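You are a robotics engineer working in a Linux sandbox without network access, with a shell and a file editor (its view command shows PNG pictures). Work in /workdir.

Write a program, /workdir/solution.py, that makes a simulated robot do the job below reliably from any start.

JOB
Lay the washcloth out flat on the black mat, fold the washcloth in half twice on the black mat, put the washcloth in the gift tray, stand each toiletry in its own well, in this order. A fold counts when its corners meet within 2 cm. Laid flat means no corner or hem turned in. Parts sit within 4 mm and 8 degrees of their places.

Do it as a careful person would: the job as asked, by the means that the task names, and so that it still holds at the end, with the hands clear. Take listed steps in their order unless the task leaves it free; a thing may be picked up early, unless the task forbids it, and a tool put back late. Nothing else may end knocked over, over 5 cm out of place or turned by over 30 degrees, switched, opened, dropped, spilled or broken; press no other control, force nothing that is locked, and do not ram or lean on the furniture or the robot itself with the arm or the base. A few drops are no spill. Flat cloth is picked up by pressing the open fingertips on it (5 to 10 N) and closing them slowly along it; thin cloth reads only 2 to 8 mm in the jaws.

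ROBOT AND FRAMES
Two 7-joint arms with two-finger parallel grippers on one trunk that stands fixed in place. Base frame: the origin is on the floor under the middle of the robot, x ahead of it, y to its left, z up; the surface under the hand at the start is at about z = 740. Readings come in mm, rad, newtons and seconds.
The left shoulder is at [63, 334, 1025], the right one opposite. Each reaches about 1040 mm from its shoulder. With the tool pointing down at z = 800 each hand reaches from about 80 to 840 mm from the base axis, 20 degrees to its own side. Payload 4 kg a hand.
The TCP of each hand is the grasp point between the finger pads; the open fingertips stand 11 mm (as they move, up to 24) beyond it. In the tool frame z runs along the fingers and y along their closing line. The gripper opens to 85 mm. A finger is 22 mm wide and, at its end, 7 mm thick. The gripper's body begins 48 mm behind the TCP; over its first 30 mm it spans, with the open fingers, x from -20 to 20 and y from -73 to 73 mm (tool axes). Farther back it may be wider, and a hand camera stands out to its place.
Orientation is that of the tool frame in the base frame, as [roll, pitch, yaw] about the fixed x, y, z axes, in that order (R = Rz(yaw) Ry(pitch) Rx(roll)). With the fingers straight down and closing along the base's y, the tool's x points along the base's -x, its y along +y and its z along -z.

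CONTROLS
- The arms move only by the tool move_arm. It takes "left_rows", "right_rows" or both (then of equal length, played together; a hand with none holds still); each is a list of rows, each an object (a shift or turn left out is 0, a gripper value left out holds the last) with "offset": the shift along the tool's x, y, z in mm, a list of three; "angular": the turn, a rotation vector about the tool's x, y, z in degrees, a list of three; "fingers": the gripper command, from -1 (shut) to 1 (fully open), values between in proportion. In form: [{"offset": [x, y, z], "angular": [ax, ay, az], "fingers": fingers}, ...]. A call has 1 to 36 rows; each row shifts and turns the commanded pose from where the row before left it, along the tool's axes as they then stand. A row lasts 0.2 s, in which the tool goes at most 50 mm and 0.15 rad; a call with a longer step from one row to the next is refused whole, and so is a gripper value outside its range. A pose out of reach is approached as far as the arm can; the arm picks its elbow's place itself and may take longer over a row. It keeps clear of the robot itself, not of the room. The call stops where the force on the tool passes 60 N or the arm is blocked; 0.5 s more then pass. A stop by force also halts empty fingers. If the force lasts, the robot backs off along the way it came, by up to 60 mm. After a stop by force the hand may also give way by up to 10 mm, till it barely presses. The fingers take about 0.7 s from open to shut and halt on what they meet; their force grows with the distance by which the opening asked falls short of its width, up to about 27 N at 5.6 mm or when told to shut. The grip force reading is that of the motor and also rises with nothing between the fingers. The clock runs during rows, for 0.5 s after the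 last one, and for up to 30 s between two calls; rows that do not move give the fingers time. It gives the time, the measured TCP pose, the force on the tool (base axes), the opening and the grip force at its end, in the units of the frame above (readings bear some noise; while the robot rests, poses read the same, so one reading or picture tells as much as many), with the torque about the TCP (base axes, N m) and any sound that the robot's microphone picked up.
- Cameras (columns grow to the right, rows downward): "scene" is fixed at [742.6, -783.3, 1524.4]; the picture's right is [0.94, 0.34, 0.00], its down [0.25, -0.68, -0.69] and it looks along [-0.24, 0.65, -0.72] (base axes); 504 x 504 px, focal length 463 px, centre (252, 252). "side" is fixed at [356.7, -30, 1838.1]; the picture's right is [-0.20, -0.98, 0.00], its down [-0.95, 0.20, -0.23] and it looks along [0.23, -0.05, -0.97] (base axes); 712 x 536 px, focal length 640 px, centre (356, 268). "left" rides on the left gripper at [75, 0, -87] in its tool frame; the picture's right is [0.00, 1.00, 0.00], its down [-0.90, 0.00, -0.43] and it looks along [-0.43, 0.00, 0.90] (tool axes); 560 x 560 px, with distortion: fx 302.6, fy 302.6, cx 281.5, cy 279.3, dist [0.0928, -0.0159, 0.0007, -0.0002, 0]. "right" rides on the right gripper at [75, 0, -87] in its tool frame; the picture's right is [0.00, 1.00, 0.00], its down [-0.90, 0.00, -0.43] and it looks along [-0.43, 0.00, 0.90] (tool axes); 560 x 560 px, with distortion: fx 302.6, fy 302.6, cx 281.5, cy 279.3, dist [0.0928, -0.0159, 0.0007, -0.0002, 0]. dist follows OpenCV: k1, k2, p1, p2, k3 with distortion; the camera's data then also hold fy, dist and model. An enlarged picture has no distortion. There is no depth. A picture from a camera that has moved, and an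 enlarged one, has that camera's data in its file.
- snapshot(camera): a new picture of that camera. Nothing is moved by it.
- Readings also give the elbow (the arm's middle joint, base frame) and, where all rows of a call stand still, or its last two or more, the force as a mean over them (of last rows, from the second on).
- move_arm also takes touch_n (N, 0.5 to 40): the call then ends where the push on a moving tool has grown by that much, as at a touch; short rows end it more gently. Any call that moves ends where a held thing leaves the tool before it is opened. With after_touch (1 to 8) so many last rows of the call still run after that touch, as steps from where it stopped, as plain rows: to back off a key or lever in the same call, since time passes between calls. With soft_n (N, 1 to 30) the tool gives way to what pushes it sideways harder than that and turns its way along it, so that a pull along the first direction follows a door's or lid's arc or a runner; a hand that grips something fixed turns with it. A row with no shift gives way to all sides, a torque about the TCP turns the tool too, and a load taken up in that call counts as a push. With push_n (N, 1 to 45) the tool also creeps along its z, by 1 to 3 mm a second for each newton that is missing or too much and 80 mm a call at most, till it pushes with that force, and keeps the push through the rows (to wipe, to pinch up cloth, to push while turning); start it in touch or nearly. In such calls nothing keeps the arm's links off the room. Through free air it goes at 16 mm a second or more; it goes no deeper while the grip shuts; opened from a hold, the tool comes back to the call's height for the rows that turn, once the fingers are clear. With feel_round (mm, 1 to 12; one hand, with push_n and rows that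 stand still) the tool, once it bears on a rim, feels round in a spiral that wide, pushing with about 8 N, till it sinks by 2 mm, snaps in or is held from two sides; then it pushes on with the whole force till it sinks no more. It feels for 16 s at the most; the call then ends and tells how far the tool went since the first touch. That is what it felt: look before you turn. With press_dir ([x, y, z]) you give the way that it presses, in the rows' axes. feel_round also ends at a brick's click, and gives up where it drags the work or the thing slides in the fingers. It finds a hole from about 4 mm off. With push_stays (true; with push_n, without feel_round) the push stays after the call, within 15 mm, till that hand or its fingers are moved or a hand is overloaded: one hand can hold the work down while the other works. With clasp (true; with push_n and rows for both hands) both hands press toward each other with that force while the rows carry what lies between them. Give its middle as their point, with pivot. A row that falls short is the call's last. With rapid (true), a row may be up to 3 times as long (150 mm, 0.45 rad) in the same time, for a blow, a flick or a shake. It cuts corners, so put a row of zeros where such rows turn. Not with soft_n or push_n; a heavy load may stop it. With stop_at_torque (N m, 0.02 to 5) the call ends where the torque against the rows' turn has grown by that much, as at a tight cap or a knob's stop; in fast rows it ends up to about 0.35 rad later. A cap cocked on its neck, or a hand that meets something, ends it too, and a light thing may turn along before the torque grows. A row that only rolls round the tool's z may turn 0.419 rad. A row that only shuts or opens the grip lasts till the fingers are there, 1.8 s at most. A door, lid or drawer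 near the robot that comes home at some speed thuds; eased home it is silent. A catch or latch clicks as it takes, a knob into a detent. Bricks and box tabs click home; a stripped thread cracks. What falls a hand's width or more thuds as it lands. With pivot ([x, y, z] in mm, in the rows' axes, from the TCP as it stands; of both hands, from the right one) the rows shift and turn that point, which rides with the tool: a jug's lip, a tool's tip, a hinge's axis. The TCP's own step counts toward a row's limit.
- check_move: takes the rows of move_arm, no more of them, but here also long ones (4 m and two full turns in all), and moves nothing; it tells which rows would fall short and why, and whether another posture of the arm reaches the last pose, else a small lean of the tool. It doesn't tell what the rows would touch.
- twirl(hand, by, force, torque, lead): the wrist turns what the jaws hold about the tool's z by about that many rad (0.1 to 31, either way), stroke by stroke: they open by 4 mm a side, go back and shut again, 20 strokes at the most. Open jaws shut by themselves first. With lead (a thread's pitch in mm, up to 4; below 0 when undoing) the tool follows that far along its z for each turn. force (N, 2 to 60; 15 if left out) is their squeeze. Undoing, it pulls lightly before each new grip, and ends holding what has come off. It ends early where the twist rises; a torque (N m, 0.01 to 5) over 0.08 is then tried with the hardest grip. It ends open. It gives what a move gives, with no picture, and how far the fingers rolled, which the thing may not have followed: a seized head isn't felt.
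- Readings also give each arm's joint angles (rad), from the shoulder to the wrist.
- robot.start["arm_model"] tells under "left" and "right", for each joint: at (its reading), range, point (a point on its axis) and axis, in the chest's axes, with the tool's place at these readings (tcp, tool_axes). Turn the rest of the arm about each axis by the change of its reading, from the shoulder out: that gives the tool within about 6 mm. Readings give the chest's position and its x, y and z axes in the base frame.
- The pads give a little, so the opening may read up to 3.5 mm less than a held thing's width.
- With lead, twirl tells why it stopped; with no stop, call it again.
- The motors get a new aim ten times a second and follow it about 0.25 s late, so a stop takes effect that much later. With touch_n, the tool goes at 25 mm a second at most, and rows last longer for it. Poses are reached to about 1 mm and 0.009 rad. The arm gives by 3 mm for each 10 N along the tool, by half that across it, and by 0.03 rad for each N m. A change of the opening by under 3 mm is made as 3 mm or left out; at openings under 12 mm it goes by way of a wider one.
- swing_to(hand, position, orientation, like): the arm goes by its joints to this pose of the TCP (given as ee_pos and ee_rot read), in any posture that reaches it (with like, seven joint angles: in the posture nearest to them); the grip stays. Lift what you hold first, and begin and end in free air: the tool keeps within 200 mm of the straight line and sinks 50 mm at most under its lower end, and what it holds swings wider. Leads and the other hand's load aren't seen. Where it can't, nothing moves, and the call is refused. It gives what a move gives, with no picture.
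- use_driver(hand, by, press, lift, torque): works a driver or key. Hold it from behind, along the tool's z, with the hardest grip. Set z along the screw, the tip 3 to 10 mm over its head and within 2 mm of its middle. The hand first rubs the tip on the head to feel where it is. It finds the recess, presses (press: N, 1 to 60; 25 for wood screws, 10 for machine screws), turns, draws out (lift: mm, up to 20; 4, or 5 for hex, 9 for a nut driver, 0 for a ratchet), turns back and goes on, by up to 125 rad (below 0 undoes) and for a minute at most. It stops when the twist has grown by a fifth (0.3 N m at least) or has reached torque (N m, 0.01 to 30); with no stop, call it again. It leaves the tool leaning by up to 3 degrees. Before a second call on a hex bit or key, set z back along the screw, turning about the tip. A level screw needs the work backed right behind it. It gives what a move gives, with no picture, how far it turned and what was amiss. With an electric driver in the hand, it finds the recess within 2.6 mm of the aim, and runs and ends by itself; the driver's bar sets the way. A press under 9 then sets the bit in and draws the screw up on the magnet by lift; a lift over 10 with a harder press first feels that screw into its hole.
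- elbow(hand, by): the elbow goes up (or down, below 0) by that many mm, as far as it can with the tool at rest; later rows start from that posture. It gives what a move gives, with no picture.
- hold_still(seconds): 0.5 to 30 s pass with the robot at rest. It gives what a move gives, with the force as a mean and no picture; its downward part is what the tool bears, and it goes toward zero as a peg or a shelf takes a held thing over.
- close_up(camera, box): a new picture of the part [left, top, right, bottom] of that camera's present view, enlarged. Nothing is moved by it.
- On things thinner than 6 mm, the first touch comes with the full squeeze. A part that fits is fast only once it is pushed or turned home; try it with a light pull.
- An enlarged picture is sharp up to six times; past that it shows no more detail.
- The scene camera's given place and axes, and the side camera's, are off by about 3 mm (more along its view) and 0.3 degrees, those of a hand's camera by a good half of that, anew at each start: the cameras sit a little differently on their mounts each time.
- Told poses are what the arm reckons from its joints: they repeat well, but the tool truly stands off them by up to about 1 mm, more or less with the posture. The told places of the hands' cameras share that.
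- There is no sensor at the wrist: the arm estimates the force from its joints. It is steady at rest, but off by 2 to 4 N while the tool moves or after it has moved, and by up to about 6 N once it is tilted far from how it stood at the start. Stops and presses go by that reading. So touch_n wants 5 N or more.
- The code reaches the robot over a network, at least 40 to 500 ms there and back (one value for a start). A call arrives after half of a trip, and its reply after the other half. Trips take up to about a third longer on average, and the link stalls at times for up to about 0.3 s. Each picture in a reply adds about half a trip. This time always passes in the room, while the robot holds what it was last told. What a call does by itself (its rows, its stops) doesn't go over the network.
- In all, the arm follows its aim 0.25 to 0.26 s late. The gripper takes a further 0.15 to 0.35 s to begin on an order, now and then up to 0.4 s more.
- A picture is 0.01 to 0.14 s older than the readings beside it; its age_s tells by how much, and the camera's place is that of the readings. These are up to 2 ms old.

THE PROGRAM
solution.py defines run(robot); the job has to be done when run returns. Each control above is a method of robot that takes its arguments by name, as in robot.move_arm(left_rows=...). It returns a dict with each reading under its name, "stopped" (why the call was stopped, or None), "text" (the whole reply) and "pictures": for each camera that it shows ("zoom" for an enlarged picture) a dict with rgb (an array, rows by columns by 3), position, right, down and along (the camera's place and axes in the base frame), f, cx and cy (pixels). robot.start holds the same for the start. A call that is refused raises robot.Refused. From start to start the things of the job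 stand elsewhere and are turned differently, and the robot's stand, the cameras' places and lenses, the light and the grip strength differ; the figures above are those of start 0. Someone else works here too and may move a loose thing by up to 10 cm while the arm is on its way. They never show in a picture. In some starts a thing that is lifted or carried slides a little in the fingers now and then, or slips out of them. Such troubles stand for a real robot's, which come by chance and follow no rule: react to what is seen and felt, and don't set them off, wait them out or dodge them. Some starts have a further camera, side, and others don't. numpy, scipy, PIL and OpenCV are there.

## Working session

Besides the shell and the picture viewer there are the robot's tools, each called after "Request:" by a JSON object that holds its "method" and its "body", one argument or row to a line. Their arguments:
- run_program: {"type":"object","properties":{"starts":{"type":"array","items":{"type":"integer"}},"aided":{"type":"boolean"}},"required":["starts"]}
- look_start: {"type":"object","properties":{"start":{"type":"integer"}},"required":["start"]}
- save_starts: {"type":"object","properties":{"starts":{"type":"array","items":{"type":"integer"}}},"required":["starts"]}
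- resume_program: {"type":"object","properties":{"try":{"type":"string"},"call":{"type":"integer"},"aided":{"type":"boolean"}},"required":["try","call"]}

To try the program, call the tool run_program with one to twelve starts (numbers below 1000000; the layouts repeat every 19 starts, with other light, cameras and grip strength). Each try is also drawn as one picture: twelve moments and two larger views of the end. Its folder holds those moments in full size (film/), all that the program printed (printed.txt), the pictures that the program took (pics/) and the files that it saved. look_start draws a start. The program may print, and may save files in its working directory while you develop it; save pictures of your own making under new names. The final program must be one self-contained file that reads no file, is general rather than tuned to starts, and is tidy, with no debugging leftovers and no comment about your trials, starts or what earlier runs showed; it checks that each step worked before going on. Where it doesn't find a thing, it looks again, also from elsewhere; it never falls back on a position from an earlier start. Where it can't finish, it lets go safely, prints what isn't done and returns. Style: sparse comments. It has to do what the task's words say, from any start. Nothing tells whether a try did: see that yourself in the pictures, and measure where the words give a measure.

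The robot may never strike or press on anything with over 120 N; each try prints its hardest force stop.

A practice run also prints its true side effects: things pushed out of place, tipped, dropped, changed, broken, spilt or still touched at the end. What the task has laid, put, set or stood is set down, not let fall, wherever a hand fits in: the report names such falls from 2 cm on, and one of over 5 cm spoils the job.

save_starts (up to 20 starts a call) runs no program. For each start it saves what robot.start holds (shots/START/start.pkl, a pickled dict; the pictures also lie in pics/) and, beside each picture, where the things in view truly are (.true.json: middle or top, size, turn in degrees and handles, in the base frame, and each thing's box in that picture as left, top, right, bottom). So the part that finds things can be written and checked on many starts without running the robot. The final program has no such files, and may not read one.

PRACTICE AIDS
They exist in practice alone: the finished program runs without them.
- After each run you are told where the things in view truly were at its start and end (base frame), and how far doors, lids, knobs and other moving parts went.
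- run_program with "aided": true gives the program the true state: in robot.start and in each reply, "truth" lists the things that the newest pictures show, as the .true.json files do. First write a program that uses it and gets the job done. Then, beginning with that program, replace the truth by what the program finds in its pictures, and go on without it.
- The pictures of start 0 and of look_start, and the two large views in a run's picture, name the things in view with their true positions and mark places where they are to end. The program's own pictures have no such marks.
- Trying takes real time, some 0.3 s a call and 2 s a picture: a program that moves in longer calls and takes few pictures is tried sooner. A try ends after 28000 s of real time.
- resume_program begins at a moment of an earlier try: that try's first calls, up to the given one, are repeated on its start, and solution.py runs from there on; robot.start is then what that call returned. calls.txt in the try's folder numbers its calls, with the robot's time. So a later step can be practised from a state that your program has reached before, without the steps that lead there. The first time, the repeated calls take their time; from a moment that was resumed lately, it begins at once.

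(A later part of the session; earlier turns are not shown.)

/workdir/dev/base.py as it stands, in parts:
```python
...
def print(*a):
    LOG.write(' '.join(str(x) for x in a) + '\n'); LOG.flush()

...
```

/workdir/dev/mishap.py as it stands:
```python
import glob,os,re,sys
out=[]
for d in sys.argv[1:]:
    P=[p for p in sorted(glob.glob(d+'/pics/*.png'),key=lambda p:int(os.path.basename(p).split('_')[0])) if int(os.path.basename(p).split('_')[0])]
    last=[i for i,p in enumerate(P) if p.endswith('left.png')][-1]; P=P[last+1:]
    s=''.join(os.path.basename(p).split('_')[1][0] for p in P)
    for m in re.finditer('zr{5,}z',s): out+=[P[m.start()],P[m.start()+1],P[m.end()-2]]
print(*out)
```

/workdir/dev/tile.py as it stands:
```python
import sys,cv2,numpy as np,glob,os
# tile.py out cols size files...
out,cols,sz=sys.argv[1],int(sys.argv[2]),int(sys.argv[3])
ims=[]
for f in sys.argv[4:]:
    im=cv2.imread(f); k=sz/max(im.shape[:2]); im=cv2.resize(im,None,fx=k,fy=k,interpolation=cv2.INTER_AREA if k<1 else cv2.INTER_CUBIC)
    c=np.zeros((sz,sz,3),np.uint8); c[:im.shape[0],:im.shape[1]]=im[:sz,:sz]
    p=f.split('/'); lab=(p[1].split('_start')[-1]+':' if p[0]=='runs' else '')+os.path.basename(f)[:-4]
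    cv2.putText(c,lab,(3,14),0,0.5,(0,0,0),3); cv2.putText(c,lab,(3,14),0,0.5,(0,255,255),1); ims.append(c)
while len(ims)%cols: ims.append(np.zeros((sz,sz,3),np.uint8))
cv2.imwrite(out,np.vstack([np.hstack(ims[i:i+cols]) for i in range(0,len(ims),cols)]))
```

View /workdir/dev/v.png

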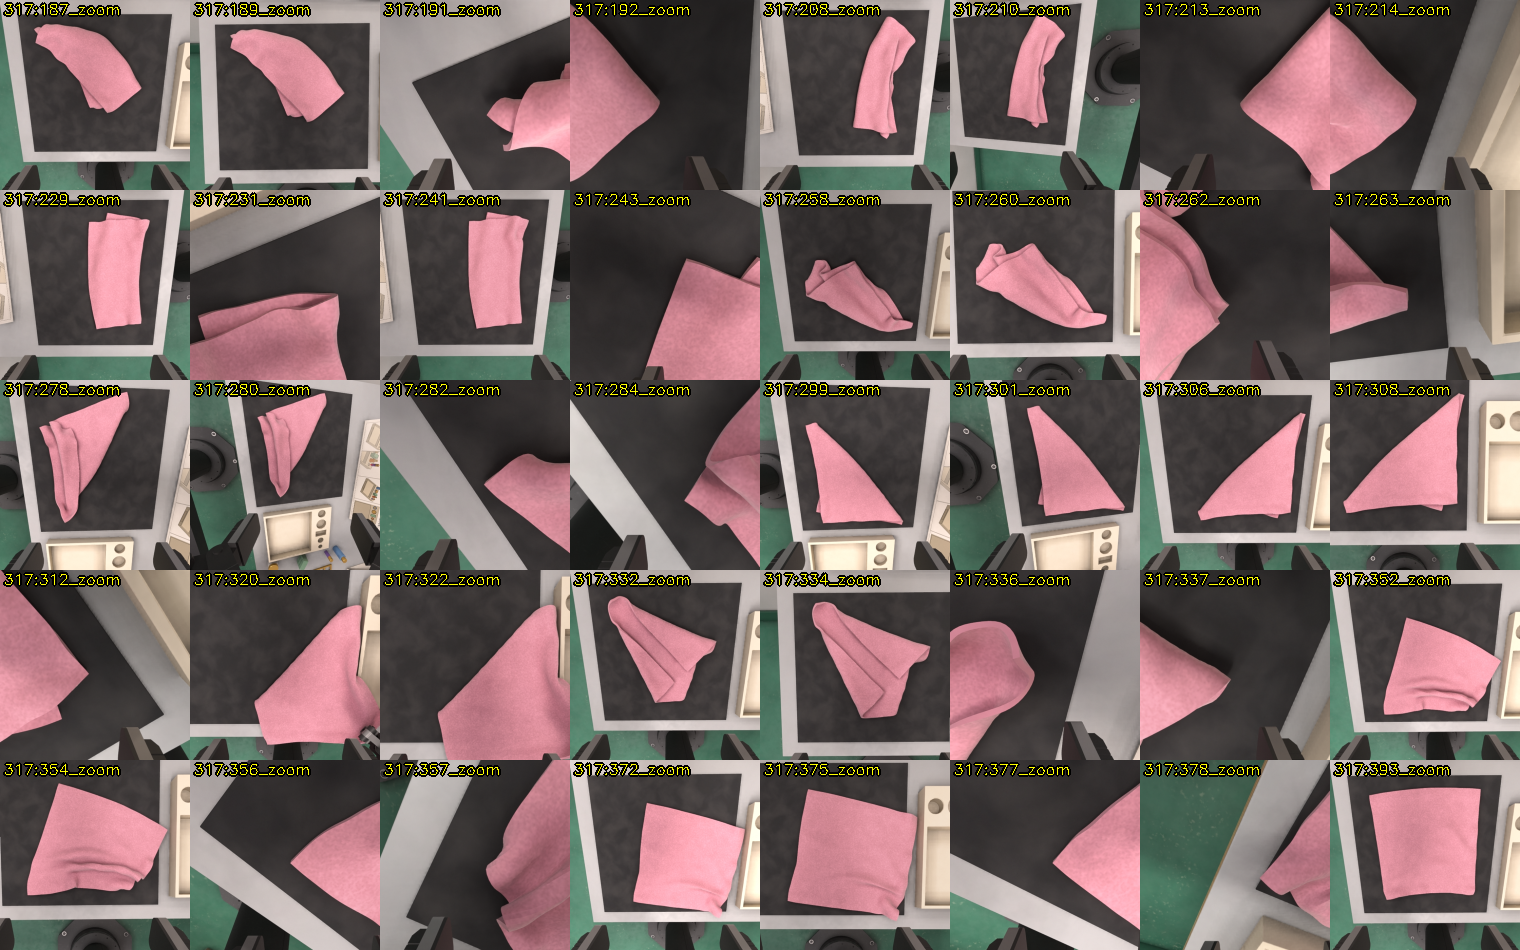

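View /workdir/dev/v2.png

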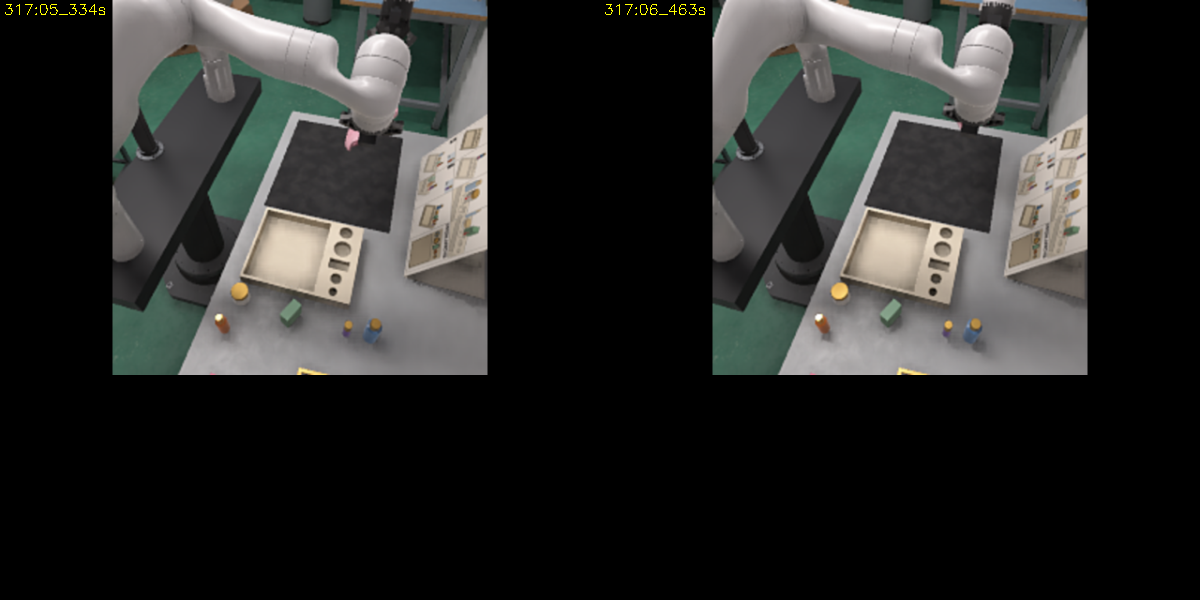

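```bash
cd /workdir && cmp solution.py dev/final_040.py && echo same && wc solution.py && python3 dev/tile.py dev/v.png 6 270 $(python3 dev/mishap.py runs/040_start31{3,5,6}) ; ls runs/040_start317 | head; sed -n 250,265p runs/040_start317/calls.txt
```

```text
same
  2032  12371 100132 solution.py
calls.txt
film
film.png
pics
printed.txt
solution.py
250 513.7 s move_arm
251 515.3 s move_arm
252 518.1 s move_arm
253 519.5 s move_arm
254 521.8 s move_arm
255 522.1 s close_up
256 523.7 s move_arm
257 523.9 s close_up
258 528.0 s move_arm
259 529.0 s move_arm
260 530.3 s move_arm
261 533.2 s move_arm
262 533.5 s close_up
263 535.1 s move_arm
264 535.4 s close_up
265 538.5 s move_arm
```

View /workdir/dev/v.png

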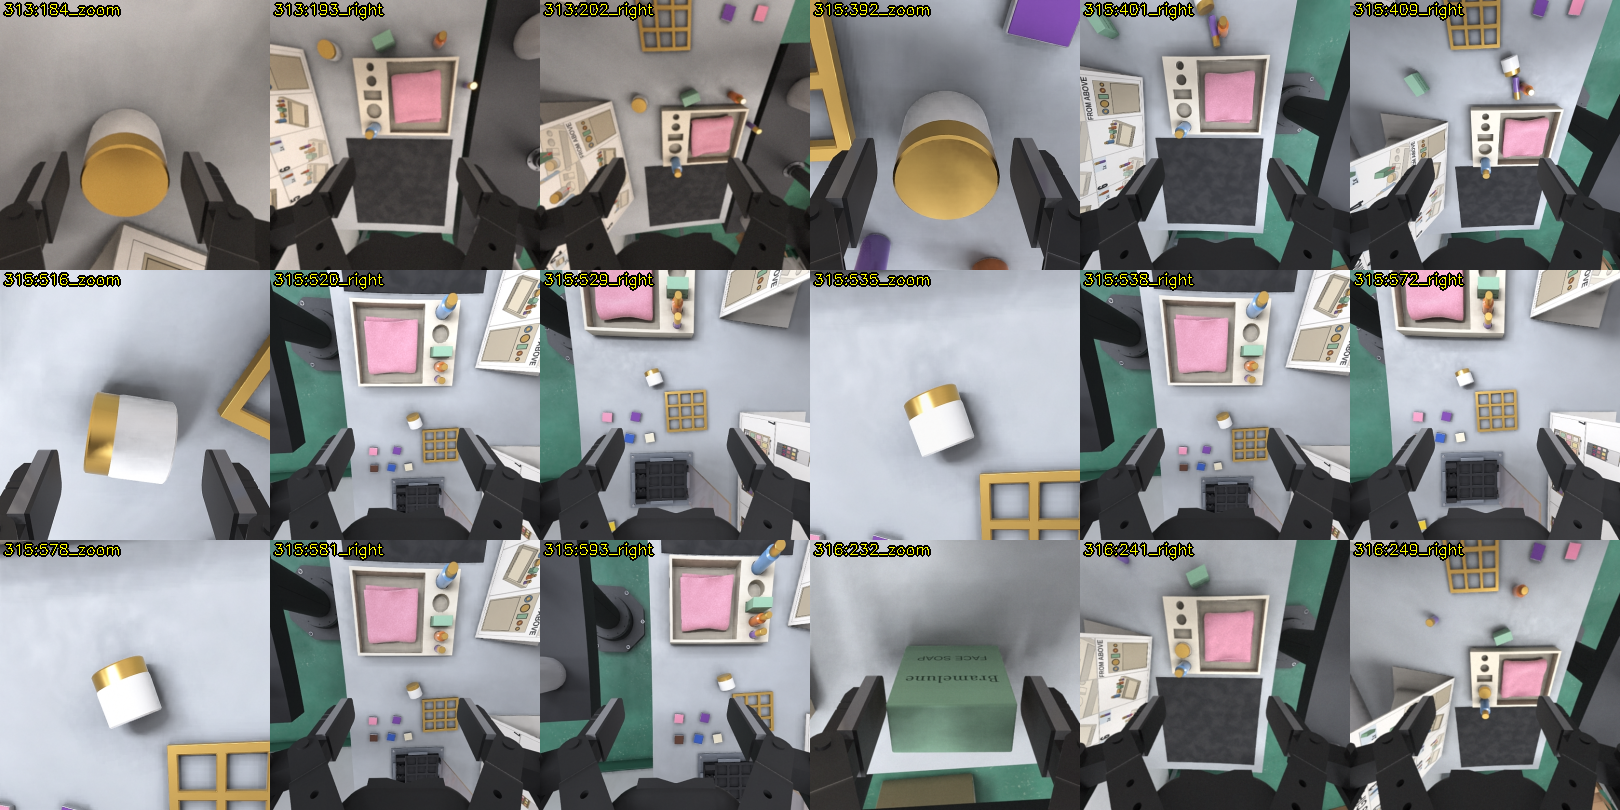

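View /workdir/runs/040_start315/film.png

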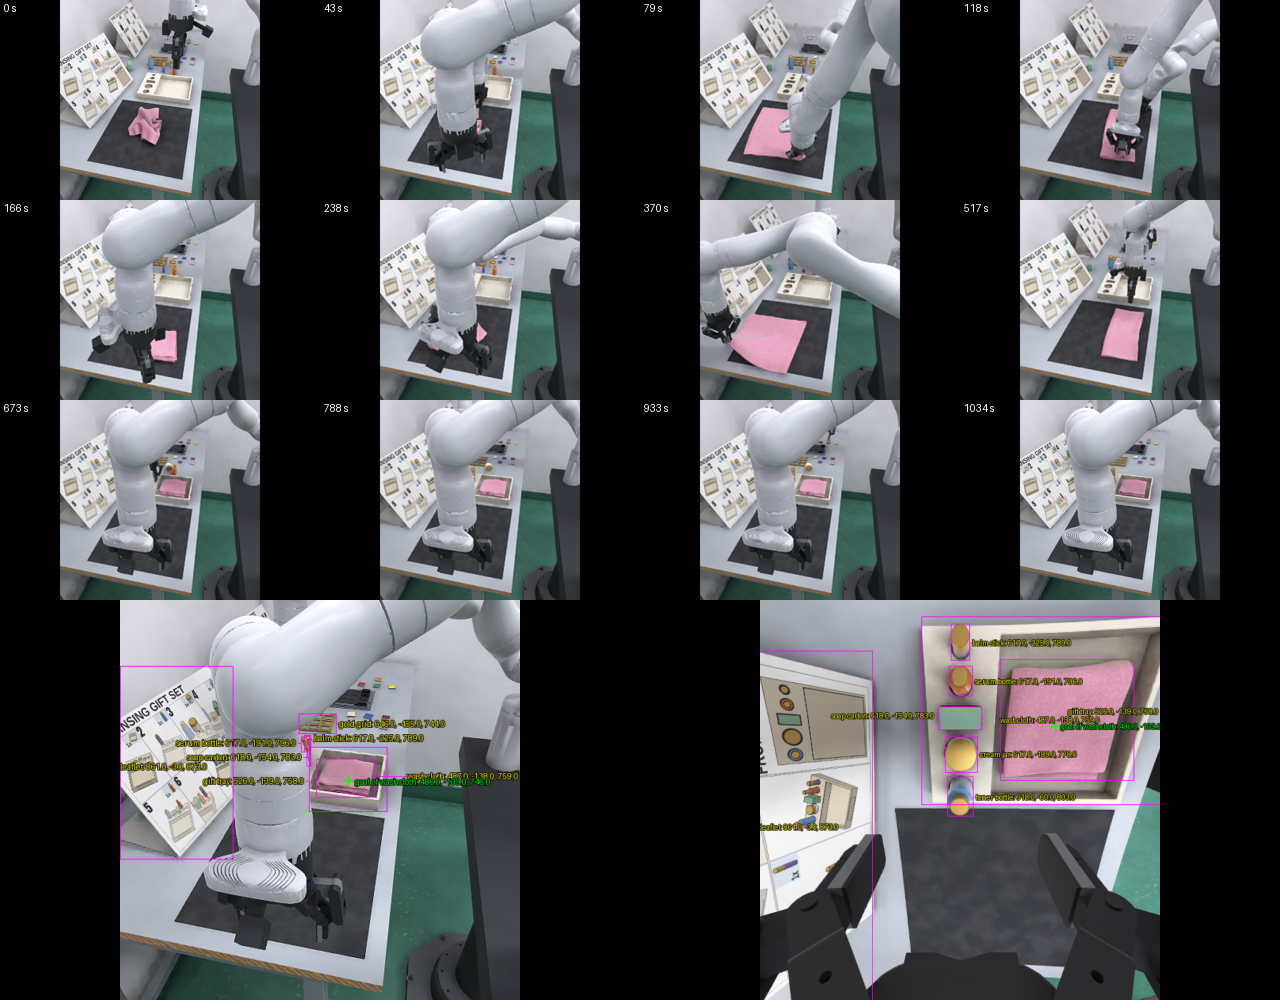

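```bash
cd /workdir && grep -n "stopped" solution.py; grep -n "^def \|^class \|    def " solution.py | head -170
```

```text
256:        """Runs each hand's list of poses; False if the move was stopped or fell short."""
262:            if reply['stopped'] or any(norm(self.pose(h)[0] - part[h][-1][0]) > 12 for h in part):
306:                orientation=Rot.from_matrix(R).as_euler('xyz').tolist())['stopped']
315:            if self.state['stopped']:
1282:        if rig.state['stopped']:
1772:        """Takes the held toiletry gently through these poses of the hand; False if the hand was stopped."""
1776:            if self.rig.width(HAND) < width - 3 or 'left the tool' in str(self.rig.state['stopped']):
1778:            if not done and self.rig.state['stopped']:
19:class Trouble(Exception):
25:def vec(*a):
29:def at(p, z):
33:def norm(v):
37:def unit(v):
41:def heading(v):
45:def toward(deg):
49:def wrap(deg, period=360):
53:def turn(axis, deg):
57:def down(yaw):
62:def lean(R, way, deg):
67:def tip_length(opening):
72:def tcp(tip, R, opening=0.0):
76:def square(centre, half, yaw=0.0):
80:def shoulder(hand):
84:def zyz(M):
88:def posture(hand, p, R):
104:def ease(hand, p, R, roll=True):
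112:def within_reach(hand, tip, R):
120:def gap(left, right):
132:def clearance(points, pose, opening, camera=True):
144:def between(a, b, step=35.0, spin=0.13, rows=1):
154:def rows_of(start, poses):
169:class View:
172:    def __init__(self, picture):
182:    def adjusted(self, error):
189:    def distort(self, xy):
197:    def project(self, points):
201:    def rays(self, pixels):
208:    def on_plane(self, pixels, z):
212:    def inside(self, pixels, margin=0):
215:    def sample(self, image, points):
223:class Rig:
226:    def __init__(self, robot):
233:    def call(self, name, **arguments):
241:    def pose(self, hand):
245:    def tip(self, hand):
249:    def width(self, hand):
252:    def force(self, hand):
255:    def play(self, paths, **options):
266:    def move(self, goals, step=35.0, **options):
277:    def go(self, hand, p, R=None, opening=None, step=35.0, **options):
280:    def fingers(self, hands, opening):
283:    def route(self, hand, p, R, opening, step=45.0):
296:    def roll_to(self, hand, p, R):
300:    def swing(self, hand, p, R):
310:    def travel(self, goals, opening=None):
324:    def rise(self, hands, z):
329:    def corrected(self, hand, picture):
336:    def snap(self, hand):
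339:    def camera(self, hand, p, R):
349:    def zoom(self, hand, points):
358:    def unhidden(self, hand, view, points):
366:    def calibrate(self, hand, poses, sight):
385:    def vantage(self, hand, target, eye, yaws=(0, 90, -90, 180)):
408:def chroma(rgb):
414:def largest(mask):
419:def border(mask):
424:def area(outline):
428:def balanced(view, blur=0.8):
438:def pink_mask(view):
450:def cloth_outline(view, z):
464:def middle(outline):
469:class Corner:
472:    def __init__(self, outline, index):
493:def bends(outline, span, least):
499:def sharp_corners(outline):
504:def meet(origins, directions):
511:def lying_corners(views, z):
534:def box_round(points):
542:def mat_box(view):
560:def flat_corners(outline):
578:def outer_corner(outline, way):
586:def jutting_tip(outline, outer, direction):
592:def extent(*points):
597:def top_corner(view, outer, way):
605:    def edges(image):
609:    def rays(image, slant):
615:    def crest(image, i, j):
630:def looks_folded(outline):
635:def well_inside(outline, way, depth=32):
644:def blunt_corners(outline, known):
656:def side_pairs(outline, corners):
682:def ring(size, z, x=0.0, y=0.0, pitch=3.0):
696:def tray_edges():
704:class Site:
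709:    def __init__(self, x, y, yaw):
712:    def spot(self, x, y, z):
715:    def local(self, points):
718:    def edges(self):
721:    def moved(self, x, y, yaw):
725:class Tray(Site):
729:class Mat(Site):
733:def search_tray(view, near, reach):
752:def trace_edges(view, site, shown, reach):
770:def edge_errors(view, site, index, pixels):
775:def fit_site(view, site, shown, off=5):
788:def mount_error(sightings):
793:    def misses(v):
797:    def errors(v):
808:def colour_cast(view, tray):
827:class Colours(dict):
830:    def __init__(self, view, cast):
846:    def glare(self, rgb):
856:def rims(size, low, high):
860:class Thing:
863:    def __init__(self, name, foot, R, hidden=0.0):
874:    def point(self, height):
877:    def moved(self, shift, rotation=np.eye(3)):
882:    def resting(self, floor):
885:    def carried(self, before, after):
890:    def surface(self):
894:    def lowest(self):
897:    def hulls(self, view):
901:    def match(self, colours):
922:    def coverage(self, colours):
940:def fit_thing(thing, sights, shifts, turns=(), step=4.0, finest=0.12):
942:    def score(candidate):
945:    def nudged(amounts):
962:def patches(colours, name):
970:def attitudes(name):
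982:def search_thing(name, sights, ways, floors, turns=(UP,)):
1004:def convincing(thing):
1008:def read_label(carton, sights):
1036:class Pinch:
1042:    def __init__(self, hand, spot, way, sign, jaws=JAWS, layers=1):
1054:    def tool(self, way):
1057:    def twist(self):
1061:    def above(self, height, opening=None):
1068:    def closing(self):
1073:    def pose(self, tip, way, slope=0.0, slope_way=0.0):
1077:def pinches_at(hand, spot, way, jaws=JAWS, layers=1):
1083:def corner_pinches(hand, corner):
1087:class Cloth:
1090:    def __init__(self, rig, finder):
1094:    def spot(self, x, y, z=0.0):
1097:    def berth(self, x, y, z):
1101:    def on_mat(self, points, margin):
1104:    def parked(self, hand):
1111:    def park(self, hand):
1116:    def find_mat(self):
1132:    def calibrate(self):
1133:        def sight(view):
1145:    def view(self, hand, target, half=215.0):
1156:    def find(self):
1170:    def corners(self, hand, first, target, half=215.0):
1179:    def room(self, g):
1183:    def holds(self, hand):
1186:    def pinch(self, pinches, outline, slack=30.0):
1210:    def carry(self, paths, step=15.0):
1218:    def release(self, ways, opening=30.0, away=60.0):
1225:    def let_down(self):
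1238:    def edge_pose(self, g, hang_way, span, x, z, swing):
1244:    def pair(self, options, hanging=True):
1261:    def spread(self, pinches, way, span):
1265:        def edge(width, *places):
1288:    def trail(self, g):
1299:    def shake_out(self, outline, spot):
1308:    def draw_out(self, outline, g):
1327:    def open_out(self, hand, view, outline, attempt, misses):
1348:    def stroke(self, strokes, height):
1361:    def brush(self, outline):
1372:    def lay_flat(self):
1398:class Folder(Cloth):
1404:    def outline(self, hand, target, half):
1410:    def layers(self, hand, near, way):
1420:    def first_fold(self, outline, corners):
1439:    def true_up(self, bottom, ahead, way, lead):
1455:    def second_fold(self, left_end, right_end):
1468:    def stacked(self, hand, outline):
```

```bash
cd /workdir && sed -n 223,328p solution.py && sed -n 1179,1397p solution.py && sed -n 240,275p runs/040_start317/calls.txt
```

```text
class Rig:
    """Moves in base-frame poses and keeps the latest readings."""

    def __init__(self, robot):
        self.robot = robot
        self.state = dict(robot.start)
        pictures = robot.start.get('pictures') or {}
        self.mounts = {hand: (View(pictures[hand]), *self.pose(hand)) for hand in HANDS if hand in pictures}
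        self.errors = {hand: (np.zeros(6), np.zeros(3)) for hand in HANDS}

    def call(self, name, **arguments):
        try:
            reply = getattr(self.robot, name)(**arguments)
        except self.robot.Refused as refusal:
            raise Trouble(f'{name} was refused: {refusal}')
        self.state.update(reply)
        return reply

    def pose(self, hand):
        return (np.array(self.state[hand + '_ee_pos'], float),
                Rot.from_euler('xyz', self.state[hand + '_ee_rot']).as_matrix())

    def tip(self, hand):
        p, R = self.pose(hand)
        return p + tip_length(0) * R[:, 2]

    def width(self, hand):
        return self.state[hand + '_width']

    def force(self, hand):
        return np.array(self.state[hand + '_force'], float)

    def play(self, paths, **options):
        """Runs each hand's list of poses; False if the move was stopped or fell short."""
        n = max(len(path) for path in paths.values())
        paths = {hand: path + path[-1:] * (n - len(path)) for hand, path in paths.items()}
        for first in range(0, max(1, n - 1), 35):
            part = {hand: path[first:first + 36] for hand, path in paths.items()}
            reply = self.call('move_arm', **{h + '_rows': rows_of(self.pose(h), part[h]) for h in part}, **options)
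            if reply['stopped'] or any(norm(self.pose(h)[0] - part[h][-1][0]) > 12 for h in part):
                return False
        return True

    def move(self, goals, step=35.0, **options):
        """Takes each hand straight through its list of poses, the hands keeping time with each other."""
        last = {hand: self.pose(hand) for hand in goals}
        paths = {hand: [] for hand in goals}
        for stage in zip(*goals.values()):
            n = max(len(between(last[hand], goal, step)) for hand, goal in zip(goals, stage))
            for hand, goal in zip(goals, stage):
                paths[hand] += between(last[hand], goal, step, rows=n)
                last[hand] = goal
        return self.play(paths, **options)

    def go(self, hand, p, R=None, opening=None, step=35.0, **options):
        return self.move({hand: [(p, self.pose(hand)[1] if R is None else R, opening)]}, step, **options)

    def fingers(self, hands, opening):
        self.call('move_arm', **{hand + '_rows': [{'fingers': 2 * opening / OPEN - 1}] for hand in hands})

    def route(self, hand, p, R, opening, step=45.0):
        """A straight way that turns the wrist the way round that its last joint allows."""
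        start, S = self.pose(hand)
        axis = np.cross(S[:, 2], R[:, 2])
        tilt = unit(axis) * np.arctan2(norm(axis), S[:, 2] @ R[:, 2])
        rest = (Rot.from_rotvec(tilt).as_matrix() @ S).T @ R
        wanted = self.roll_to(hand, p, R)
        roll = wanted + wrap(np.arctan2(rest[1, 0], rest[0, 0]) - wanted, 2 * np.pi)
        n = max(1, int(np.ceil(norm(p - start) / step)), int(np.ceil(np.hypot(roll, norm(tilt)) / 0.145)))
        return [(start + (p - start) * s,
                 Rot.from_rotvec(tilt * s).as_matrix() @ S @ Rot.from_rotvec(UP * roll * s).as_matrix(), opening)
                for s in np.arange(1, n + 1) / n]

    def roll_to(self, hand, p, R):
        q = posture(hand, p, R)
        return 0.0 if q is None else SIDE[hand] * (q[6] - self.state[hand + '_joint angles'][6])

    def swing(self, hand, p, R):
        """Goes by the joints, which also brings a cramped arm back to its usual posture."""
        like = posture(hand, p, R)
        try:
            return like is not None and not self.call(
                'swing_to', hand=hand, position=p.tolist(), like=like.tolist(),
                orientation=Rot.from_matrix(R).as_euler('xyz').tolist())['stopped']
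        except Trouble:
            return False

    def travel(self, goals, opening=None):
        """Takes hands through free air to their poses."""
        for _ in range(2):
            if self.play({hand: self.route(hand, *goal, opening) for hand, goal in goals.items()}):
                break
            if self.state['stopped']:
                return False
        for hand, (p, R) in goals.items():
            q = self.state[hand + '_joint angles']
            cramped = q[5] < 0 or max(abs(q[0]), abs(q[2])) > 2.2 or norm(self.pose(hand)[0] - p) > 12
            if cramped and opening and min(p[2], self.pose(hand)[0][2]) > TABLE + 160:
                self.swing(hand, p, R)
        return all(norm(self.pose(hand)[0] - p) < 12 for hand, (p, R) in goals.items())

    def rise(self, hands, z):
        low = {hand: self.pose(hand) for hand in hands if self.pose(hand)[0][2] < z - 5}
        if low:
            self.move({hand: [(at(p, z), R)] for hand, (p, R) in low.items()})

    def room(self, g):
        """How far the open hand stays from the tray in taking this pinch."""
        return clearance(self.finder.tray.edges()[0], g.above(0, g.jaws), g.jaws).min()

    def holds(self, hand):
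        return 1.0 < self.rig.width(hand) < 29

    def pinch(self, pinches, outline, slack=30.0):
        """Presses the open fingertips down and sweeps the outer one up to the inner one."""
        rig = self.rig
        hands = [g.hand for g in pinches]
        if not rig.travel({g.hand: g.above(90, g.jaws) for g in pinches}, pinches[0].jaws):
            raise Trouble('the cloth is out of reach')
        for g in pinches:
            distances = np.linalg.norm((outline - g.spot + toward(g.way) * g.jaws * 0.9 * bool(g.layers))[:, :2], axis=1)
            edge = outline[np.argmin(distances)]
            view = rig.zoom(g.hand, square(edge, 60, g.way))
            now = cloth_outline(view, edge[2])
            if now is None or np.linalg.norm(now - edge, axis=1).min() > slack:
                raise Trouble('the cloth is no longer where it was seen')
        rig.move({g.hand: [g.above(45 if g.layers else 70, g.jaws)] for g in pinches}, 25)
        rig.move({g.hand: [g.above(5, g.jaws)] for g in pinches}, touch_n=6)
        for _ in range(4):
            rig.call('move_arm', **{hand + '_rows': [{}] * 4 for hand in hands}, push_n=7)
            if all(rig.force(hand)[2] > 3 for hand in hands):
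                break
        rig.call('move_arm', **{g.hand + '_rows': g.closing() for g in pinches}, push_n=7)
        rig.move({hand: [(rig.pose(hand)[0] + UP * 14, rig.pose(hand)[1])] for hand in hands}, 7)
        if not all(map(self.holds, hands)):
            raise Trouble('the fingers missed the cloth')

    def carry(self, paths, step=15.0):
        """Moves the holding hands through their poses, and checks that the cloth came along."""
        self.rig.move(paths, step)
        if not all(map(self.holds, paths)):
            raise Trouble('the cloth slipped out of the fingers')
        if any(norm(self.rig.pose(hand)[0] - path[-1][0]) > 45 for hand, path in paths.items()):
            raise Trouble('the arm could not carry the cloth there')

    def release(self, ways, opening=30.0, away=60.0):
        """Opens the hands and draws each out of the cloth in its given direction."""
        rig = self.rig
        rig.fingers(ways, opening)
        rig.move({hand: [within_reach(hand, rig.tip(hand) + toward(way) * away + UP * z, rig.pose(hand)[1]) for z in (2, 90)]
                  for hand, way in ways.items()}, 15)

    def let_down(self):
        """Lays whatever is held on the mat and lets go."""
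        rig = self.rig
        held = list(filter(self.holds, HANDS))
        if held:
            x, y, z = self.mat.local(np.mean([rig.tip(hand) for hand in held], 0))
            shift = self.spot(*np.clip((x, y), -110, 110)) - self.spot(x, y)
            if z > TABLE + 50:
                rig.move({hand: [within_reach(hand, at(rig.tip(hand) + shift, level), rig.pose(hand)[1])
                                 for level in (max(z, TABLE + 80), TABLE + 50)] for hand in held}, 15)
        rig.fingers(HANDS, JAWS)
        rig.rise(HANDS, SAFE_Z)

    def edge_pose(self, g, hang_way, span, x, z, swing):
        """One hand's pose in holding an edge stretched across the mat; `swing` turns it toward the robot."""
        side = SIDE[g.hand]
        return g.pose(self.berth(x, side * span / 2, z), hang_way + 45 * side * swing,
                      35, self.mat.yaw - side * (90 - 45 * swing))

    def pair(self, options, hanging=True):
        """The best of the options for both hands: its merit, the pinches, and their `way` once the cloth hangs."""
        best = []
        for pinches in itertools.product(*options):
            across = heading(pinches[0].spot - pinches[1].spot)
            body = sum(np.sin(np.radians(g.way - across)) * len(choices) ** 2 for g, choices in zip(pinches, options))
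            way = self.mat.yaw + 180 * (body > 0)
            merit = (sum(g.ease - abs(self.rig.roll_to(g.hand, *g.above(0))) / 100 for g in pinches)
                     - any(self.room(g) < 1 and not self.holds(g.hand) for g in pinches)
                     + min(0, gap(*(g.above(0, g.jaws) for g in pinches)) - 20) / 60)
            if hanging:
                merit += min(min(0.15, ease(g.hand, *self.edge_pose(g, way, SPAN, *place)))
                             for g in pinches for place in ((120, 200, 0), (-105, 0, 1)))
                merit -= sum(max(0, abs(g.twist() + wrap(way - g.way)) - 130) for g in pinches) / 30
            best.append((merit, pinches, way))
        return max(best, key=lambda choice: choice[0])

    def spread(self, pinches, way, span):
        """Lifts the cloth by two neighbouring corners, draws it just taut and trails it onto the mat."""
        rig = self.rig

        def edge(width, *places):
            return {g.hand: [self.edge_pose(g, way, width, *place) for place in places] for g in pinches}

        left, right = map(rig.tip, HANDS)
        centre, across = (left + right) / 2, left - right
        top, slack = self.berth(60, 0, CLOTH + 10), span - 30
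        paths = {}
        for g in pinches:
            side, path = SIDE[g.hand], []
            for s, rise in ((0, 0.5), (0.25, 0.8), (0.5, 1), (0.75, 1)):
                angle = heading(across) + s * wrap(self.mat.yaw + 90 - heading(across))
                reach = min(slack, norm(across) * (1 - rise) + slack * rise) / 2
                tip = at(centre + (top - centre) * s, CLOTH_TOP + (CLOTH + 10) * rise) + toward(angle) * side * reach
                path.append(g.pose(tip, g.way + s * wrap(way - g.way), 35 * s, angle + 90 + 90 * side))
            paths[g.hand] = path + [self.edge_pose(g, way, slack, 60, CLOTH + 10, 0)]
        self.carry(paths, 30)
        rig.move(edge(span, (60, CLOTH + 10, 0)), 1.5, touch_n=9)
        if rig.state['stopped']:
            span = max(slack, norm(rig.tip('left') - rig.tip('right')) - 3)
        self.carry(edge(span, (175, CLOTH - 15, 0)), 30)
        self.carry(edge(span, (150, 220, 0), (20, 115, 0.4), (-77, 22, 1), (-105, 10, 1)), 22)
        self.release({hand: self.mat.yaw + 135 * SIDE[hand] for hand in HANDS})

    def trail(self, g):
        """Lifts the held cloth till it hangs free, and draws it out across the mat."""
        rig, hand = self.rig, g.hand
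        way = 225 if hand == 'left' else 45
        self.carry({hand: [within_reach(hand, at(rig.tip(hand), TABLE + 410), rig.pose(hand)[1])]}, 20)
        R = max((g.tool(self.mat.yaw + way + a) for a in (0, 180)), key=lambda R: R[:, 0] @ (self.spot(0, 0) - shoulder(hand)))
        poses = [within_reach(hand, self.spot(*toward(way)[:2] * along, z), R) for along, z in ((-130, 400), (-130, 300), (160, 25))]
        rig.travel({hand: poses[0]})
        self.carry({hand: poses[1:]}, 22)
        self.release({hand: self.mat.yaw + way}, JAWS, 30)

    def shake_out(self, outline, spot):
        """Takes the cloth by a tuck of its top layer, so that its folds fall open."""
        hand = 'left' if self.mat.local(spot)[1] > -MAT[1] / 2 else 'right'
        g = max((pinches_at(hand, spot, heading(middle(outline) - spot) + a, 45, 0)[0] for a in (90, 45, 135, 0)),
                key=lambda g: min(3, self.room(g)))
        self.park(OTHER[hand])
        self.pinch([g], outline)
        self.trail(g)

    def draw_out(self, outline, g):
        """Draws one corner out of the heap, and spreads the cloth if the next corner shows at the end of its edge."""
        hand, other = g.hand, OTHER[g.hand]
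        self.park(other)
        self.pinch([g], outline)
        g.spot = self.spot(*np.clip(self.mat.local(g.spot - toward(g.way) * 135)[:2], (-230, -270), (180, 230)))
        self.carry({hand: [g.pose(g.mark + UP * 60, g.way), g.pose(g.spot + UP * 70, g.way)]}, 22)
        target = g.spot + toward(g.way) * 210
        view = self.view(other, target, 170)
        for second in self.corners(other, view, target, 170):
            if (195 < norm(second.point - g.spot) < CLOTH and second.score > 30 and max(second.lengths) > 150
                    and second.sides[np.argmax(second.lengths)] @ unit(g.spot - second.point) > 0.9):
                merit, pinches, way = self.pair([[g] if h == hand else corner_pinches(h, second) for h in HANDS])
                if merit > -0.5:
                    self.pinch([pinches[HANDS.index(other)]], cloth_outline(view, CLOTH_TOP))
                    return self.spread(pinches, way, SPAN)
        self.park(other)
        self.trail(g)

    def open_out(self, hand, view, outline, attempt, misses):
        """Does the most promising of the moves that open the cloth further; after a miss, the next kind."""
        if self.on_mat(middle(outline), 40) and not looks_folded(outline) and misses % 3 < 2:
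            corners = self.corners(hand, view, box_round(outline)[0])
            plans = []
            for worth, *ends in side_pairs(outline, corners + blunt_corners(outline, corners))[:5]:
                ends.sort(key=lambda c: -c.point[1])
                merit, pinches, way = self.pair([corner_pinches(h, c) for h, c in zip(HANDS, ends)])
                span = SPAN if worth > 100 else min(SPAN, norm(pinches[0].mark - pinches[1].mark) + 20)
                if merit > -0.5 and (worth > 100 or attempt % 4 or not corners):
                    plans.append((worth + 60 * merit, pinches, way, span))
            if plans and misses % 3 == 0:
                _, pinches, way, span = max(plans, key=lambda plan: plan[0])
                self.pinch(pinches, outline)
                return self.spread(pinches, way, span)
            for corner in corners:
                g = corner_pinches('left' if corner.inward[1] < 0 else 'right', corner)[0]
                if self.room(g) > 1:
                    return self.draw_out(outline, g)
        self.shake_out(outline, well_inside(outline, self.mat.yaw + 135 + 100 * (attempt // 2)))

    def stroke(self, strokes, height):
        """Draws the cloth along under the shut fingertips; `strokes` gives each hand's spot and shift."""
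        rig, paths = self.rig, {}
        for hand, (spot, shift) in strokes.items():
            tip = at(spot, height)
            R = max((down(self.mat.yaw + a * SIDE[hand]) for a in (0, 90, 180, 270)[:5 - len(strokes)]),
                    key=lambda R: 9 * min(0, ease(hand, *within_reach(hand, tip, R))) - abs(rig.roll_to(hand, tip, R)))
            paths[hand] = [within_reach(hand, tip + move, R) for move in (UP * 70, UP * 15, 0, shift, shift, shift + UP * 12)]
        if rig.travel({hand: path[0] for hand, path in paths.items()}, 0):
            rig.move({hand: path[1:2] for hand, path in paths.items()}, 20)
            rig.move({hand: path[2:] for hand, path in paths.items()}, 4, touch_n=14)
        rig.rise(strokes, SAFE_Z)

    def brush(self, outline):
        """Brushes the near hem open, just above the cloth, from the inside out."""
        frame = Site(0, 0, box_round(outline)[2])
        x, y, _ = frame.local(outline).T
        hem = x.max() - CLOTH
        strokes = {}
        for hand, side in SIDE.items():
            edge = side * (side * y[x < hem + 120]).max()
            strokes[hand] = frame.spot(hem + 105, edge - side * 32, 0), frame.spot(-110, side * 18, 0)
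        self.stroke(strokes, MAT_TOP + 7)

    def lay_flat(self):
        """Returns the outline and the corners of the cloth once it lies flat on the mat."""
        misses = 0
        for attempt in range(24):
            hand, view, outline = self.find()
            if not flat_corners(outline) and area(outline) > 0.78 * CLOTH ** 2 and self.on_mat(outline, 1):
                self.brush(outline)
                hand, view, outline = self.find()
            corners = flat_corners(outline)
            if corners and self.on_mat(outline, 1):
                yaw = box_round(outline)[2]
                self.stroke({h: (c.point + c.inward * 23, toward(yaw + 122 * SIDE[h]) * 22)
                             for h, c in zip(HANDS, corners[1:3])}, MAT_TOP + 2)
                hand, view, outline = self.find()
                corners = flat_corners(outline)
                if corners and self.on_mat(outline, -5):
                    return outline, corners
            try:
                self.open_out(hand, view, outline, attempt, misses)
                misses = 0
            except Trouble:
                misses += 1
                self.let_down()
        raise Trouble('the washcloth could not be laid flat')


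240 487.3 s close_up
241 487.6 s close_up
242 489.0 s move_arm
243 491.3 s move_arm
244 492.9 s move_arm
245 496.3 s move_arm
246 498.3 s move_arm
247 504.1 s move_arm
248 507.4 s move_arm
249 509.1 s move_arm
250 513.7 s move_arm
251 515.3 s move_arm
252 518.1 s move_arm
253 519.5 s move_arm
254 521.8 s move_arm
255 522.1 s close_up
256 523.7 s move_arm
257 523.9 s close_up
258 528.0 s move_arm
259 529.0 s move_arm
260 530.3 s move_arm
261 533.2 s move_arm
262 533.5 s close_up
263 535.1 s move_arm
264 535.4 s close_up
265 538.5 s move_arm
266 541.8 s move_arm
267 542.1 s close_up
268 543.4 s move_arm
269 545.8 s move_arm
270 547.4 s move_arm
271 550.7 s move_arm
272 551.9 s move_arm
273 554.8 s move_arm
274 558.3 s move_arm
275 558.6 s close_up
```

```bash
cd /workdir && cat > solution.py <<'EOF'
def run(robot):
    for k, v in robot.start.items():
        if k not in ('pictures', 'arm_model'):
            print(k, v)
    for cam in ('scene', 'side', 'left', 'right'):
        try:
            robot.snapshot(camera=cam)
        except Exception as e:
            print(cam, e)
EOF
```

```text
(no output)
```

Request:
{"method": "resume_program", "body": {
  "try": "040_start317",
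  "call": 258
}}

```text
start 317: the program ran to its end; ended at 530 s after 4 calls; force stops 1, the hardest at 60 N; side effects: none; picture: runs/041_start317/film.png
truly, at the start (base frame, mm): washcloth middle [527.0, 84.0, 765.0], its own corners [[548.0, 150.0, 749.0], [473.0, 90.0, 745.0], [506.0, -52.0, 745.0], [588.0, 137.0, 745.0]], 30% lying open; black mat top [551.0, 80.0, 742.0], turned -90.0 degrees; gift tray top [486.0, -240.0, 746.0], turned -90.0 degrees; toner bottle middle [720.0, -391.0, 785.0], turned 165.0 degrees; cream jar middle [406.0, -381.0, 760.0], turned 0.0 degrees; soap carton middle [536.0, -396.0, 765.0], turned 154.0 degrees; serum bottle middle [395.0, -460.0, 778.0], turned 139.0 degrees; balm stick middle [667.0, -398.0, 771.0], turned -68.0 degrees; gift tray middle [526.0, -240.0, 758.0], turned -90.0 degrees; pink colour pan middle [416.0, -570.0, 744.0], turned -96.0 degrees; purple colour pan middle [496.0, -570.0, 744.0], turned -103.0 degrees; brown colour pan middle [416.0, -635.0, 744.0], turned -93.0 degrees; blue colour pan middle [476.0, -635.0, 744.0], turned -103.0 degrees
truly, at the end (base frame, mm): washcloth middle [522.0, 17.0, 749.0], its own corners [[689.0, -96.0, 746.0], [420.0, -45.0, 748.0], [416.0, 181.0, 754.0], [437.0, -82.0, 746.0]], 54% lying open; black mat top [551.0, 80.0, 742.0], turned -90.0 degrees; gift tray top [486.0, -240.0, 746.0], turned -90.0 degrees; toner bottle middle [720.0, -391.0, 785.0], turned 165.0 degrees; cream jar middle [406.0, -381.0, 760.0], turned 0.0 degrees; soap carton middle [536.0, -396.0, 765.0], turned 154.0 degrees; serum bottle middle [395.0, -460.0, 778.0], turned 139.0 degrees; balm stick middle [667.0, -398.0, 771.0], turned -68.0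 degrees; gift tray middle [526.0, -240.0, 758.0], turned -90.0 degrees; leaflet middle [884.0, -21.0, 873.0], turned -92.0 degrees
stopped stopped in row 9 (left hand): the arm was blocked (arm near the other arm); the commanded pose is now the measured one
text t: 528.0
left_ee_pos: [439.6, -15.6, 991.4]
left_ee_rot: [3.112, -0.185, 0.525]
left_force: [1.3, -1.1, -1.1]
left_torque: [0.15, -0.05, 0.24]
left_width: 55.2
left_gripper_force: 0.1
left_joint angles: [1.042, 0.482, 0.318, 1.436, 0.026, 1.162, -1.297]
left_elbow: [164.0, 163.0, 1397.1]
right_ee_pos: [664.0, -89.4, 858.4]
right_ee_rot: [-3.11, 0.014, 0.676]
right_force: [1.9, -2.0, -0.8]
right_torque: [0.18, 0.38, 0.12]
right_width: 55.2
right_gripper_force: 0.1
right_joint angles: [0.511, 1.014, 0.41, 0.855, -0.379, 1.354, 0.485]
right_elbow: [375.9, -159.8, 1245.1]
left joints allow a turn about the tool's z of: [5.061, -2.618]
right joints allow a turn about the tool's z of: [0.0, -2.793]
chest position: [0.1, 0.0, 1024.7]
chest axes: [[1.0, 0.0, 0.0], [0.0, 1.0, 0.0], [0.0, 0.0, 1.0]]
stops so far: 2, the hardest at 60 N
stopped in row 9 (left hand): the arm was blocked (arm near the other arm); the commanded pose is now the measured one
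t 528.0
left_ee_pos [439.6, -15.6, 991.4]
left_ee_rot [3.112, -0.185, 0.525]
left_force [1.3, -1.1, -1.1]
left_torque [0.15, -0.05, 0.24]
left_width 55.2
left_gripper_force 0.1
left_joint angles [1.042, 0.482, 0.318, 1.436, 0.026, 1.162, -1.297]
left_elbow [164.0, 163.0, 1397.1]
right_ee_pos [664.0, -89.4, 858.4]
right_ee_rot [-3.11, 0.014, 0.676]
right_force [1.9, -2.0, -0.8]
right_torque [0.18, 0.38, 0.12]
right_width 55.2
right_gripper_force 0.1
right_joint angles [0.511, 1.014, 0.41, 0.855, -0.379, 1.354, 0.485]
right_elbow [375.9, -159.8, 1245.1]
left joints allow a turn about the tool's z of [5.061, -2.618]
right joints allow a turn about the tool's z of [0.0, -2.793]
chest position [0.1, 0.0, 1024.7]
chest axes [[1.0, 0.0, 0.0], [0.0, 1.0, 0.0], [0.0, 0.0, 1.0]]
stops so far 2, the hardest at 60 N
stopped in row 9 (left hand) the arm was blocked (arm near the other arm); the commanded pose is now the measured one
```

```bash
cd /workdir && cp dev/final_040.py solution.py && cmp solution.py dev/final_040.py && echo restored && ls -t runs | head -3
```

```text
restored
041_start317
040_start317
040_start326
```

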